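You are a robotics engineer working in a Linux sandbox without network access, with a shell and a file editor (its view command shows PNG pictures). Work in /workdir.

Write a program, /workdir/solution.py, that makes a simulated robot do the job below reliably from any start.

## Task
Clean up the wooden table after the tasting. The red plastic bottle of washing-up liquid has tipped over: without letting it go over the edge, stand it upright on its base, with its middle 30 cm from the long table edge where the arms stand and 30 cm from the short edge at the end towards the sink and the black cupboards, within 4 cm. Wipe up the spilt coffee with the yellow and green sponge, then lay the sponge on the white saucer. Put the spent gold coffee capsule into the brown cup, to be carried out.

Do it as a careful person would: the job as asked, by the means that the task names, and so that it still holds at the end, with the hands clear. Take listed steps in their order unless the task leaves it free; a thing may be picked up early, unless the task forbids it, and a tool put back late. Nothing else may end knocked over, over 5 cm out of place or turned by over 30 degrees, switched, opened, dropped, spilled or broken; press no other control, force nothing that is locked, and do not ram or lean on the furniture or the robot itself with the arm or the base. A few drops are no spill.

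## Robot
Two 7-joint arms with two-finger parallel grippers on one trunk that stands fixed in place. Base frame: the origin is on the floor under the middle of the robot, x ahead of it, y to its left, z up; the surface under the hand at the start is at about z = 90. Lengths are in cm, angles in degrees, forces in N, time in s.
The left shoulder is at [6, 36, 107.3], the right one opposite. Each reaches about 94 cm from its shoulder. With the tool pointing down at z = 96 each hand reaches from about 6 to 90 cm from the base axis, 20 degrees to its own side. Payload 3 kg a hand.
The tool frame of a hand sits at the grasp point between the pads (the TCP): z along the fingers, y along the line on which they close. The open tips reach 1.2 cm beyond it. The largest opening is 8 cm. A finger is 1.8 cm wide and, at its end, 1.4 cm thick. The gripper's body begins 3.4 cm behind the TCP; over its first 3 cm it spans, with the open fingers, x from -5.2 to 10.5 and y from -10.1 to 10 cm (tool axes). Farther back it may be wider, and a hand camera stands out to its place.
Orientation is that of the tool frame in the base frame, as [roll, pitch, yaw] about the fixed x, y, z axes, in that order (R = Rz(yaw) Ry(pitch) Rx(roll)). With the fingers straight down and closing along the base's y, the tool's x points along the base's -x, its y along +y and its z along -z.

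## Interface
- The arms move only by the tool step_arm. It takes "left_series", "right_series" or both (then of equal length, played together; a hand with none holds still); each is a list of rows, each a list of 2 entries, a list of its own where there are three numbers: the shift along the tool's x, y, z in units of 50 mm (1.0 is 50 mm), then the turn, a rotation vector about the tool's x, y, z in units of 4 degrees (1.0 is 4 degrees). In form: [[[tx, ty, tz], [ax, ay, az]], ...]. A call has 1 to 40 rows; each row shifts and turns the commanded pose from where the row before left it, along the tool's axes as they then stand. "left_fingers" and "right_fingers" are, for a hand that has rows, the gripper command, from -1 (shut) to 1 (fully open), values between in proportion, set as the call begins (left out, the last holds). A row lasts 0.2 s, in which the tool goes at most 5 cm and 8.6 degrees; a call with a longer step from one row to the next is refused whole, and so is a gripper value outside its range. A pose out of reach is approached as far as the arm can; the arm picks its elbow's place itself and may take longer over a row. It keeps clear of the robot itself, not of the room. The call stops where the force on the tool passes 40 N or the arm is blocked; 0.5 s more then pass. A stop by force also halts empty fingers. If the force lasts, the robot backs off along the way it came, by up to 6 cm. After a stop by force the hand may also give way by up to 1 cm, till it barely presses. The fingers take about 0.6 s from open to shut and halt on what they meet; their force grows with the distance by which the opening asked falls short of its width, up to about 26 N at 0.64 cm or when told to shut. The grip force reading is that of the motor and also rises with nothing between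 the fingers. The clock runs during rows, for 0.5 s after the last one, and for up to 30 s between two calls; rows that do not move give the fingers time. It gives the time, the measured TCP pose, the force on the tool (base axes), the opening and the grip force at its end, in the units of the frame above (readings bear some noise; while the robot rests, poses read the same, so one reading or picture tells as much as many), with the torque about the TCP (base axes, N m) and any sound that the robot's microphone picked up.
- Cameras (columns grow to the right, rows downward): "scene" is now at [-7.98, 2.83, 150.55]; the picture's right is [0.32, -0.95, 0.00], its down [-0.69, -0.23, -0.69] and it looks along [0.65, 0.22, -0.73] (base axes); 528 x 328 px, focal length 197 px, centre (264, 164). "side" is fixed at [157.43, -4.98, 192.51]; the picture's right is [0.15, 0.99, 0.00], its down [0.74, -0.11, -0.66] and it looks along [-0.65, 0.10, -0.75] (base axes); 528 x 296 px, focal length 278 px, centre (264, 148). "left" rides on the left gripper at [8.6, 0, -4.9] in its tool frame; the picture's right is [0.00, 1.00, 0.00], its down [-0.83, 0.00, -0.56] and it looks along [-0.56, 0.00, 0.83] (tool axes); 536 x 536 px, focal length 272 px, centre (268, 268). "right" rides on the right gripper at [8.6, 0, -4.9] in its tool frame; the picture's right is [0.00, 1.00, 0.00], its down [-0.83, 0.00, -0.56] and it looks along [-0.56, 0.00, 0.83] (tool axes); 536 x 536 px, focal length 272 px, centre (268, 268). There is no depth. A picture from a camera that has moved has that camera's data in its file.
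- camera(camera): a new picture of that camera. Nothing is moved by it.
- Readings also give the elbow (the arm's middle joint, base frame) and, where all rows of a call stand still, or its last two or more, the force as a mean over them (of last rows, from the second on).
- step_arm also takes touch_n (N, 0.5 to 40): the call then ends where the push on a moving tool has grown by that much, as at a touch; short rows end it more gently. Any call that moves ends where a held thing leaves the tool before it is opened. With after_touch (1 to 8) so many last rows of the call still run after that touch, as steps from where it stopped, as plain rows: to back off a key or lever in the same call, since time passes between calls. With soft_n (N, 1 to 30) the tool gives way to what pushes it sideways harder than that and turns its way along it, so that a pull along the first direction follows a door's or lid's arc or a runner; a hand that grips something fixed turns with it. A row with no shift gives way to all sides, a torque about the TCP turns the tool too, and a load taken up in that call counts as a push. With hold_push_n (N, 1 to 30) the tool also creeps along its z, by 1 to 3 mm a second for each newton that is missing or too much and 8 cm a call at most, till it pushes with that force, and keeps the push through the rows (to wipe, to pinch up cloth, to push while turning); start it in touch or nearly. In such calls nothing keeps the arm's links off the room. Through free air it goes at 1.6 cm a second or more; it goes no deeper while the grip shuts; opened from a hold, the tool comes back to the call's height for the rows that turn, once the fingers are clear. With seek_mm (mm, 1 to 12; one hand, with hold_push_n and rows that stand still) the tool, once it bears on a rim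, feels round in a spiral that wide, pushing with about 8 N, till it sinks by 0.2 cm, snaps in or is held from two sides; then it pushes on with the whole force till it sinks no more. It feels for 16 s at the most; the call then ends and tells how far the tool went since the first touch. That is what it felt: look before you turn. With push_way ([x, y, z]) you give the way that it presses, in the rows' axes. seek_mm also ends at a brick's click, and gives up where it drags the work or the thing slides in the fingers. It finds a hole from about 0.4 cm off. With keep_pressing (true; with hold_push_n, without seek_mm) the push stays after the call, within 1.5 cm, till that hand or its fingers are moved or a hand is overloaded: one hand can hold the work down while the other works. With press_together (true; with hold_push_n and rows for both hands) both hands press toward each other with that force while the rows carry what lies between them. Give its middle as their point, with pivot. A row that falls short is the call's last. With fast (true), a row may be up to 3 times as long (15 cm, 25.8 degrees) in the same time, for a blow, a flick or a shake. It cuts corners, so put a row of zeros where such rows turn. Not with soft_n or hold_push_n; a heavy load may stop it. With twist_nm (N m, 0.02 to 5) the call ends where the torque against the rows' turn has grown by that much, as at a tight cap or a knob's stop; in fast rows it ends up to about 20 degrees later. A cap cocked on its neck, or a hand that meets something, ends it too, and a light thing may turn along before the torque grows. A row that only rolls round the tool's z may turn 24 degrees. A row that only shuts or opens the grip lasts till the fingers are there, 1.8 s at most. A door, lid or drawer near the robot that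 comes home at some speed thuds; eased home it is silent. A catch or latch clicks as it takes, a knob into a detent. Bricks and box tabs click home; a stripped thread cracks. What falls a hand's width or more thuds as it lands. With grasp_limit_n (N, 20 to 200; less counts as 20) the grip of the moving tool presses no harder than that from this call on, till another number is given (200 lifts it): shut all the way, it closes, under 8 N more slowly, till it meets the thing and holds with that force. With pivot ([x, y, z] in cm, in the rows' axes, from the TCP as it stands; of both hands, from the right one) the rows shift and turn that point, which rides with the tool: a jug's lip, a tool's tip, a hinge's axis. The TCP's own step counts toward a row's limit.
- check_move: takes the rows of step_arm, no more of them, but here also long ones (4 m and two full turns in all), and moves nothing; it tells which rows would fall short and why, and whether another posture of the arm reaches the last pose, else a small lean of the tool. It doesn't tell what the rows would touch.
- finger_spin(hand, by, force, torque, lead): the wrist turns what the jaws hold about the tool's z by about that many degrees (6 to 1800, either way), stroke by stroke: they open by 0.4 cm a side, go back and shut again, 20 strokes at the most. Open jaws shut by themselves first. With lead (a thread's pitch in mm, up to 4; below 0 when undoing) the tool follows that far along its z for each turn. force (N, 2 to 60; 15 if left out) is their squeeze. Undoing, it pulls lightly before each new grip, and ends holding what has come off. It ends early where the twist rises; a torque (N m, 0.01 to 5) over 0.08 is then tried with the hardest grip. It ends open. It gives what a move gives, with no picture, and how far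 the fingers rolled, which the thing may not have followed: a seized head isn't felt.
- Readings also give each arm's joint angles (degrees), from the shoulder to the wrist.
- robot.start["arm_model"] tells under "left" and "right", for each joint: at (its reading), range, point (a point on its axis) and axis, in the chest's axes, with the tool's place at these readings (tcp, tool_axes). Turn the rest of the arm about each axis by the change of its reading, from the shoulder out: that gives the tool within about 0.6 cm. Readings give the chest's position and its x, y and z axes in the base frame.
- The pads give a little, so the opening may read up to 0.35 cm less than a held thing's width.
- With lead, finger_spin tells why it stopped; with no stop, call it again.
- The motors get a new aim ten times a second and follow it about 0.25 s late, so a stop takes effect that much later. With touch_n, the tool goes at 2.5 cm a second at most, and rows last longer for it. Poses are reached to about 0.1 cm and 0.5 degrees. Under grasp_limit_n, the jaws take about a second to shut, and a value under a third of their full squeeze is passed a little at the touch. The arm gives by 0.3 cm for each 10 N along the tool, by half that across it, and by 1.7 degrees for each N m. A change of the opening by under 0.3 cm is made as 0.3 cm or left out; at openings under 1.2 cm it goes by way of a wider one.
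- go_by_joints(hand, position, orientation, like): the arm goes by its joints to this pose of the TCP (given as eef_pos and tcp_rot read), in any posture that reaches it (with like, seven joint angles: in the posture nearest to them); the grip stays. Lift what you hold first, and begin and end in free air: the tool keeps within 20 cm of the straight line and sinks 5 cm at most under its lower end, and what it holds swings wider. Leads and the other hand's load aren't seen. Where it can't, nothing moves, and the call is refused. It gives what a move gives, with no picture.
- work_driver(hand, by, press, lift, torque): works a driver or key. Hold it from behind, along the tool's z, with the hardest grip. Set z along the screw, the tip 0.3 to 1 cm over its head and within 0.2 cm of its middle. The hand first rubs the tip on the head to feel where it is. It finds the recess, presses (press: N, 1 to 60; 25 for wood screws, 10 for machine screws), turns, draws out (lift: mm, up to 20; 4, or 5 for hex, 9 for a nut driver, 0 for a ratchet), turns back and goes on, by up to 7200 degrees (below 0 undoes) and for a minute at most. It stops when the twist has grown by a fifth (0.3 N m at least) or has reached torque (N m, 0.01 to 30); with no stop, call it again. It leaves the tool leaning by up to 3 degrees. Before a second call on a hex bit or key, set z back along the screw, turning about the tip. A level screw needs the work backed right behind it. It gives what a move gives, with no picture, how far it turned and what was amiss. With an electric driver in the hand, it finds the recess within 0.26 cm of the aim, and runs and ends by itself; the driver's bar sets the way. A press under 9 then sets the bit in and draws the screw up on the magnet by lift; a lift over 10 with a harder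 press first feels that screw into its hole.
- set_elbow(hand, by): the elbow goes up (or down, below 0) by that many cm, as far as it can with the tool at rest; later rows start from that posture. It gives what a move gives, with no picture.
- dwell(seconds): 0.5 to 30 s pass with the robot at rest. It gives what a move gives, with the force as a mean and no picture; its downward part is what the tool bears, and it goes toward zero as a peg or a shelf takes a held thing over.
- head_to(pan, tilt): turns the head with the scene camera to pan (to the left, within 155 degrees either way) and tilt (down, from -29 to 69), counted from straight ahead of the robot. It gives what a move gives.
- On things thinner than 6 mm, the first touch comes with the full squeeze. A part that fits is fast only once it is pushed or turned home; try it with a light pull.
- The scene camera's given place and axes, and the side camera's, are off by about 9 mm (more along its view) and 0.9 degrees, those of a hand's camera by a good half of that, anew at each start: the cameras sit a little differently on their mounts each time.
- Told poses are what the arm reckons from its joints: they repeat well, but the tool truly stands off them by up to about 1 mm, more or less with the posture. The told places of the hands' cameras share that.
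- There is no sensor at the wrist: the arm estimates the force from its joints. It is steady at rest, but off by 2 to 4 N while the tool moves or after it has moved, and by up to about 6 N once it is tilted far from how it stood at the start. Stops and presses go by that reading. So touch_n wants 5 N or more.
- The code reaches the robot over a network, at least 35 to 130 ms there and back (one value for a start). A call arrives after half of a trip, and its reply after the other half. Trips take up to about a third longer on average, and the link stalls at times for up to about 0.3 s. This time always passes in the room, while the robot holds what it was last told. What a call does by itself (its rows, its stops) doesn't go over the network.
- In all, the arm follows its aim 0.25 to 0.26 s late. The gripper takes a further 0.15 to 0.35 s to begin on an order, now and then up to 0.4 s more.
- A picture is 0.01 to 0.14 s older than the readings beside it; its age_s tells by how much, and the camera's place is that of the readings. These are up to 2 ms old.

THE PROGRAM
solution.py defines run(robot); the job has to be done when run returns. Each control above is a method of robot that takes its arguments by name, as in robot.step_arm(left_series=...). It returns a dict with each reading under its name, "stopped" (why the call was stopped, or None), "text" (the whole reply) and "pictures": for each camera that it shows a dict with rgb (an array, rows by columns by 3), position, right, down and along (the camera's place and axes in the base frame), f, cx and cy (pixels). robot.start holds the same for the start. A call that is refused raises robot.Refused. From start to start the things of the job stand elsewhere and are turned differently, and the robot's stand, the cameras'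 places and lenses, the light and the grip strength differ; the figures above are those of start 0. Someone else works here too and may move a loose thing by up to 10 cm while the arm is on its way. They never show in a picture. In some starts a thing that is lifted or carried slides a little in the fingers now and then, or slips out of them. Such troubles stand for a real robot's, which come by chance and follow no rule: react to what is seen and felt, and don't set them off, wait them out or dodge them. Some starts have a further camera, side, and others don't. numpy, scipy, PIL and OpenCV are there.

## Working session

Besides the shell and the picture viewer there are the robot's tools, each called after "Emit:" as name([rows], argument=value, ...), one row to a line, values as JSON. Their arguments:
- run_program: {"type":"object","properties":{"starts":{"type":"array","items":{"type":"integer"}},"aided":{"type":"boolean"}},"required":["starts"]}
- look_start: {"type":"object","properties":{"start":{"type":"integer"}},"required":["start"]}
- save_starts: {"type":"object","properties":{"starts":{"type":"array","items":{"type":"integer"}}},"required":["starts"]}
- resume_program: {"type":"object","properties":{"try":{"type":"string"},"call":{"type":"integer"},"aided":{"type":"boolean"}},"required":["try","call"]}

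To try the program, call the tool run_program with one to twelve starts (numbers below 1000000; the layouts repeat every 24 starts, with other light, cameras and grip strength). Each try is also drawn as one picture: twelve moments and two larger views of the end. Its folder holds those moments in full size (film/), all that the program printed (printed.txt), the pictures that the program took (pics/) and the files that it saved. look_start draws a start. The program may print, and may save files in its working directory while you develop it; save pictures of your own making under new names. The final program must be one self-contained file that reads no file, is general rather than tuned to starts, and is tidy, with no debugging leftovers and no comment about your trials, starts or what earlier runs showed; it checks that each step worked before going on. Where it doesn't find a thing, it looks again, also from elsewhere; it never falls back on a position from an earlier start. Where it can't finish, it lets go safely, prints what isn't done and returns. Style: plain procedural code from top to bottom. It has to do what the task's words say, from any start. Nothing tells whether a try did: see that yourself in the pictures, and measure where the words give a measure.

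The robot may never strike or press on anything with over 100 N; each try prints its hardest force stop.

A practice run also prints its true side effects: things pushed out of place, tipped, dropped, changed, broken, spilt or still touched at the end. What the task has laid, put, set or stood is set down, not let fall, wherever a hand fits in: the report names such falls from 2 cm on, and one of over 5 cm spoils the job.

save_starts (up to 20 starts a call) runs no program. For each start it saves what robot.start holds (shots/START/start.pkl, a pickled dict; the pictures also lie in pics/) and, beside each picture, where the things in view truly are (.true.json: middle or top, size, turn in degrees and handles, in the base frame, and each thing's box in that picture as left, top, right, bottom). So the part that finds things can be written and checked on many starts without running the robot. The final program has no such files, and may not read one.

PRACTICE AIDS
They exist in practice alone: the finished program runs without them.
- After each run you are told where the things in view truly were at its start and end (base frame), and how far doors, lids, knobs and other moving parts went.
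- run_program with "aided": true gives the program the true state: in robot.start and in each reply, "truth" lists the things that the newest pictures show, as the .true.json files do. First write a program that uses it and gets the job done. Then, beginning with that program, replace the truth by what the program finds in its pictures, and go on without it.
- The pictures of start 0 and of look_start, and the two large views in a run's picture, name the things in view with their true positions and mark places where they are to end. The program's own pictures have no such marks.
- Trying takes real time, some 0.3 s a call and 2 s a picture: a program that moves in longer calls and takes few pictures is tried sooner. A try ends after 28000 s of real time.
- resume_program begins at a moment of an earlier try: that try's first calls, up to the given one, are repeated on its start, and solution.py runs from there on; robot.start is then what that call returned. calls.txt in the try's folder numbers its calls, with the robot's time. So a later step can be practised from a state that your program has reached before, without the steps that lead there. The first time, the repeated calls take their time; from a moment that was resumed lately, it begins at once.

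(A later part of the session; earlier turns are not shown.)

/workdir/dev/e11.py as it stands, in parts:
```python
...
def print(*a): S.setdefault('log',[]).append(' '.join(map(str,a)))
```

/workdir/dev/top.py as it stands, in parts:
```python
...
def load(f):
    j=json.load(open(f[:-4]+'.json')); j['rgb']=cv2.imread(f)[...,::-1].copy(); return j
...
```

View /workdir/dev/m.png

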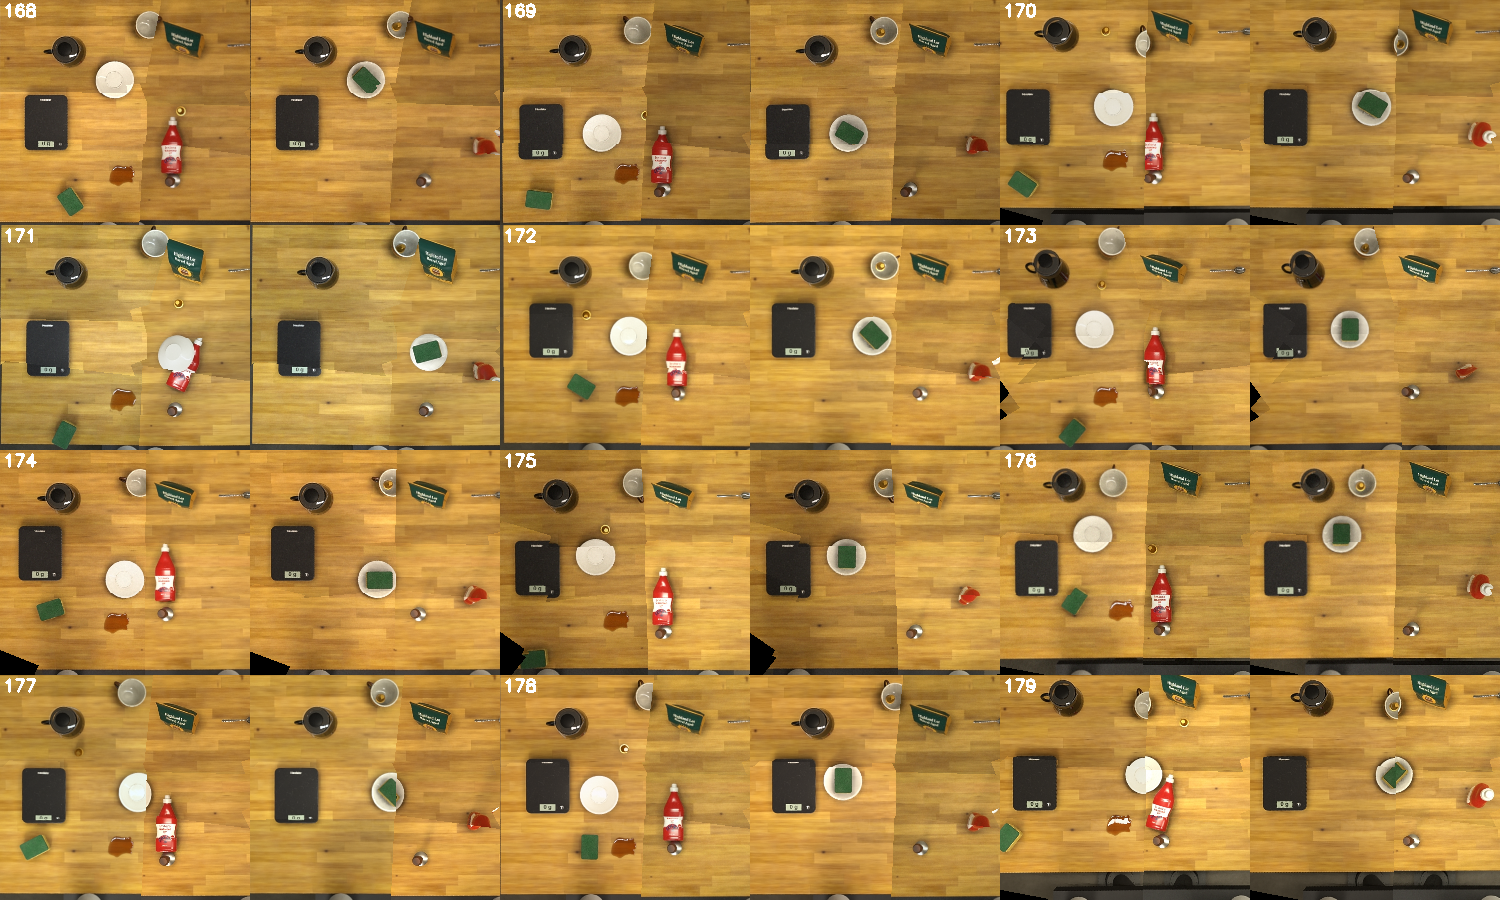

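View /workdir/runs/046_start177/film.png

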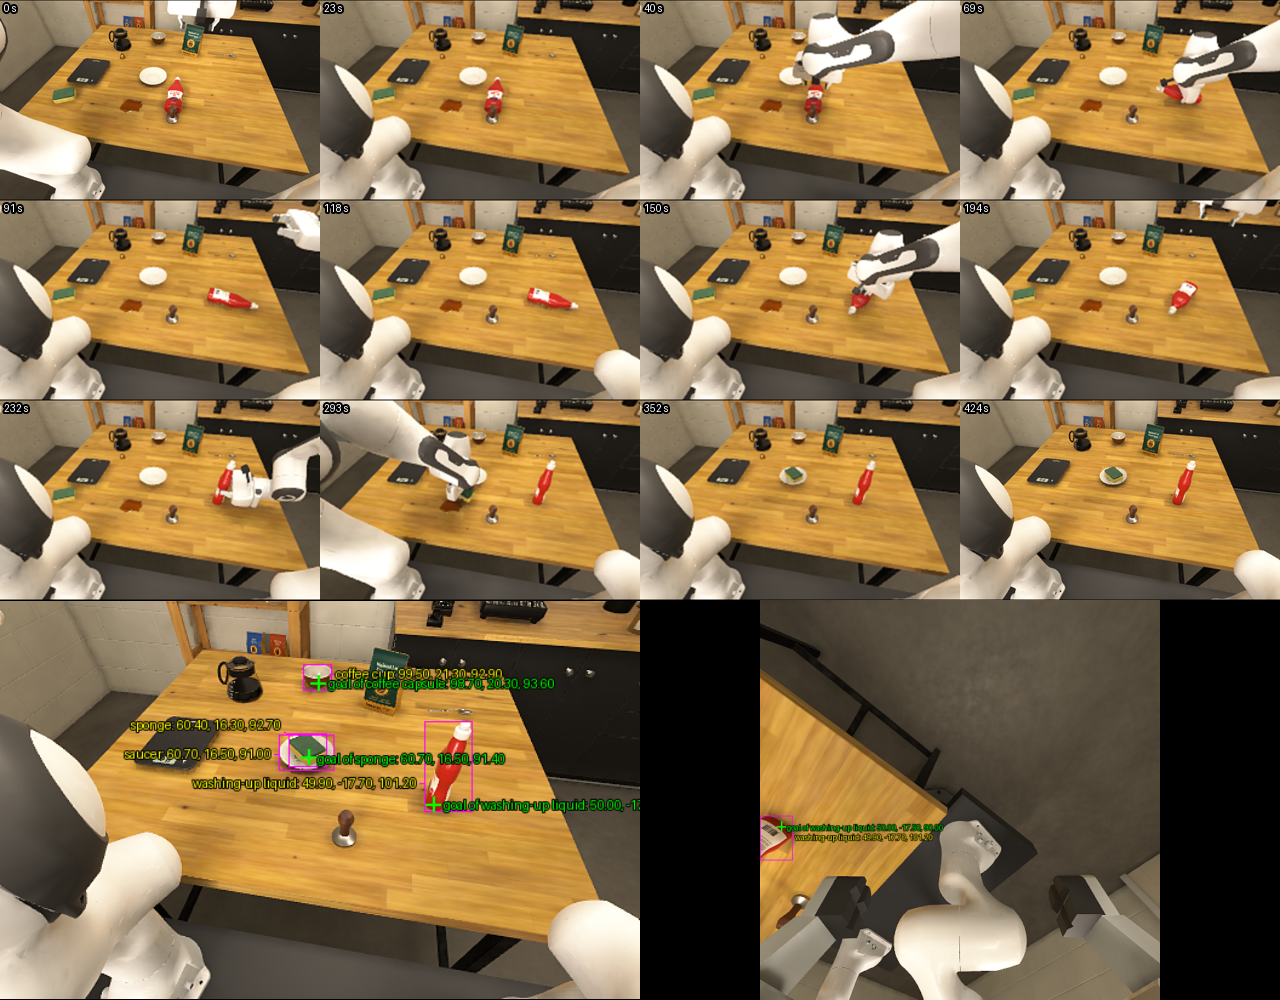

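View /workdir/runs/046_start178/film.png

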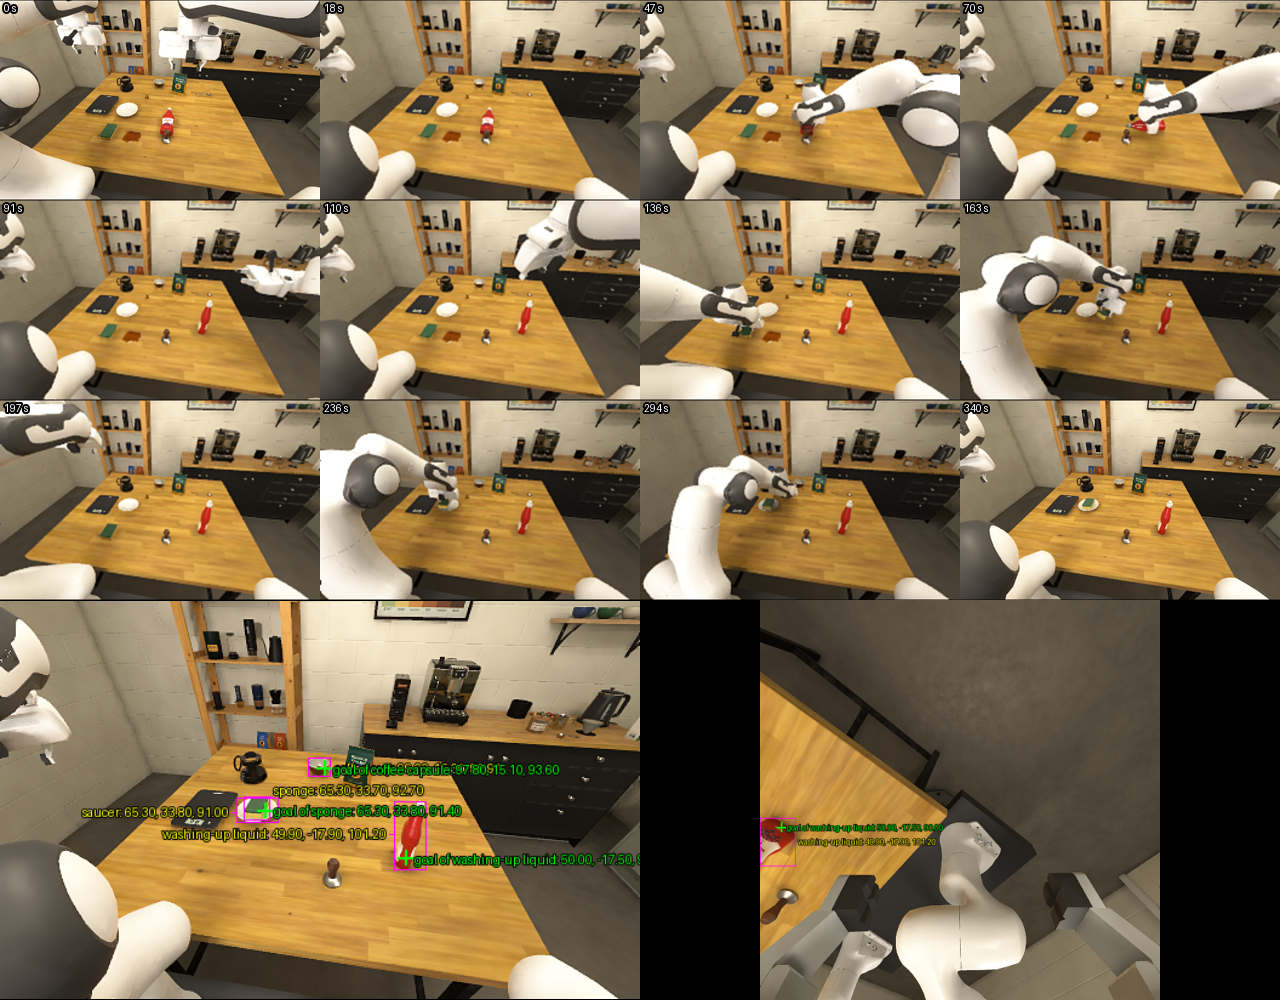

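```bash
cd /workdir && ls runs/046_start178 runs/046_start178/film && ls runs/046_start178/pics | tr '\n' ' ' && echo && head -c 1500 runs/046_start178/calls.txt
```

```text
runs/046_start178:
calls.txt
film
film.png
pics
printed.txt
solution.py

runs/046_start178/film:
00_0s.png
01_18s.png
02_47s.png
03_70s.png
04_91s.png
05_110s.png
06_136s.png
07_163s.png
08_197s.png
09_236s.png
10_294s.png
11_340s.png
000_left.json 000_left.png 000_right.json 000_right.png 000_scene.json 000_scene.png 000_side.json 000_side.png 004_left.json 004_left.png 007_left.json 007_left.png 009_left.json 009_left.png 013_right.json 013_right.png 015_right.json 015_right.png 018_right.json 018_right.png 025_right.json 025_right.png 034_right.json 034_right.png 041_right.json 041_right.png 045_right.json 045_right.png 056_left.json 056_left.png 058_left.json 058_left.png 061_left.json 061_left.png 065_right.json 065_right.png 067_right.json 067_right.png 069_right.json 069_right.png 076_left.json 076_left.png 094_left.json 094_left.png 097_left.json 097_left.png 109_left.json 109_left.png 112_left.json 112_left.png 114_left.json 114_left.png 117_right.json 117_right.png 120_right.json 120_right.png 122_right.json 122_right.png 128_left.json 128_left.png 136_left.json 136_left.png 146_left.json 146_left.png 148_left.json 148_left.png 150_left.json 150_left.png 154_right.json 154_right.png 156_right.json 156_right.png 158_right.json 158_right.png 164_left.json 164_left.png 172_left.json 172_left.png 175_left.json 175_left.png 184_left.json 184_left.png 186_left.json 186_left.png 189_left.json 189_left.png 192_right.json 192_right.png 194_right.json 194_right.png 196_right.json 196_right.png 
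1 6.0 s go_by_joints
2 10.8 s go_by_joints
3 10.9 s camera
4 12.5 s go_by_joints
5 12.6 s camera
6 14.9 s go_by_joints
7 15.0 s camera
8 17.6 s go_by_joints
9 20.9 s go_by_joints
10 21.0 s camera
11 22.4 s go_by_joints
12 22.5 s camera
13 24.6 s go_by_joints
14 24.7 s camera
15 28.1 s go_by_joints
16 34.1 s go_by_joints
17 34.2 s check_move
18 40.0 s step_arm
19 40.0 s camera
20 44.7 s step_arm
21 46.7 s step_arm
22 48.5 s step_arm
23 50.5 s step_arm
24 52.2 s step_arm
25 53.8 s step_arm
26 53.9 s camera
27 54.7 s check_move
28 63.3 s step_arm
29 68.3 s step_arm
30 69.9 s step_arm
31 70.0 s camera
32 70.6 s check_move
33 77.1 s step_arm
34 77.2 s camera
35 79.7 s step_arm
36 81.3 s step_arm
37 83.5 s step_arm
38 85.7 s step_arm
39 90.7 s step_arm
40 97.2 s go_by_joints
41 99.5 s go_by_joints
42 99.6 s camera
43 101.1 s go_by_joints
44 101.2 s camera
45 103.6 s go_by_joints
46 103.7 s camera
47 106.2 s go_by_joints
48 109.5 s go_by_joints
49 109.6 s camera
50 111.1 s go_by_joints
51 111.2 s camera
52 113.3 s go_by_joints
53 113.4 s camera
54 116.2 s go_by_joints
55 122.5 s go_by_joints
56 122.6 s check_move
57 127.6 s step_arm
58 127.7 s camera
59 129.3 s step_arm
60 133.9 s step_arm
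61 135.0 s step_arm
62 136.4 s step_arm
63 137.0 s check_move
64 142.0 s step_arm
65 144.6 s step_arm
66 153.2 s step_arm
67 156.6 s step_arm
68 157.7 s step_arm
69 158.2 s check_move
70 163.2 s step_arm
71 163.3 s camera
72 163.8 s check_move
73 168.8 s step_arm
74 168.9 s camera
75 169.4 s check
```

```bash
cd /workdir && python3 - <<'E'
import json
from PIL import Image
for n in ('094','097'):
    j=json.load(open(f'runs/046_start178/pics/{n}_left.json')); print(n,{k:j[k] for k in j if k in('position','along')})
ims=[Image.open(f'runs/046_start178/pics/{n}_left.png').convert('RGB').resize((400,400)) for n in ('094','097')]
a=Image.open('runs/046_start174/film.png').convert('RGB').crop((0,0,1280,600))
b=Image.open('runs/046_start175/film.png').convert('RGB').crop((0,0,1280,600))
m=Image.new('RGB',(1280,1600)); m.paste(ims[0],(0,0)); m.paste(ims[1],(400,0)); m.paste(a,(0,400)); m.paste(b,(0,1000)); m.save('dev/chk046.png')
E
sed -n 70,84p runs/046_start178/calls.txt
```

```text
094 {'position': [46.16, 19.07, 107.68], 'along': [0.0328, -0.022, -0.9992]}
097 {'position': [55.37, 33.07, 102.82], 'along': [0.5592, 0.0017, -0.8291]}
70 163.2 s step_arm
71 163.3 s camera
72 163.8 s check_move
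73 168.8 s step_arm
74 168.9 s camera
75 169.4 s check_move
76 174.4 s step_arm
77 176.6 s step_arm
78 178.6 s step_arm
79 181.2 s step_arm
80 186.2 s step_arm
81 188.2 s step_arm
82 193.2 s go_by_joints
83 194.9 s go_by_joints
84 195.0 s camera
```

View /workdir/dev/chk046.png

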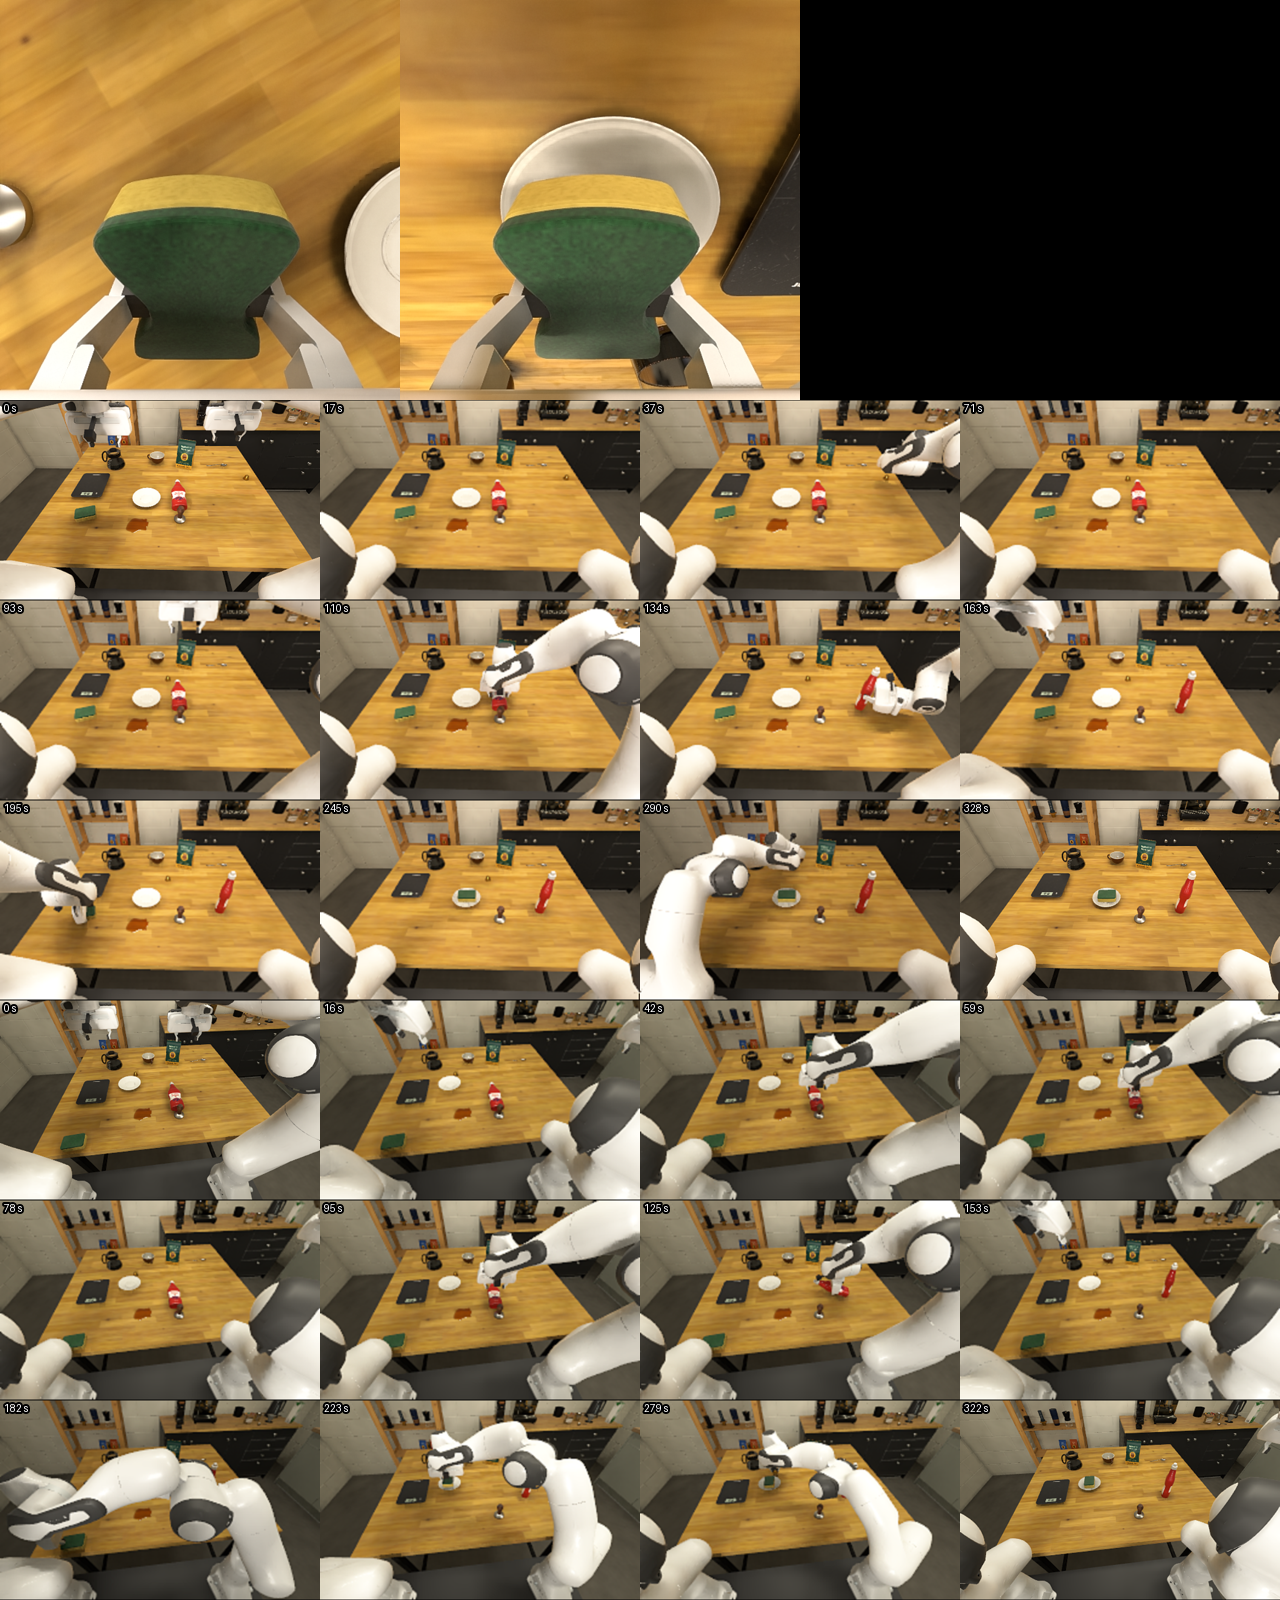

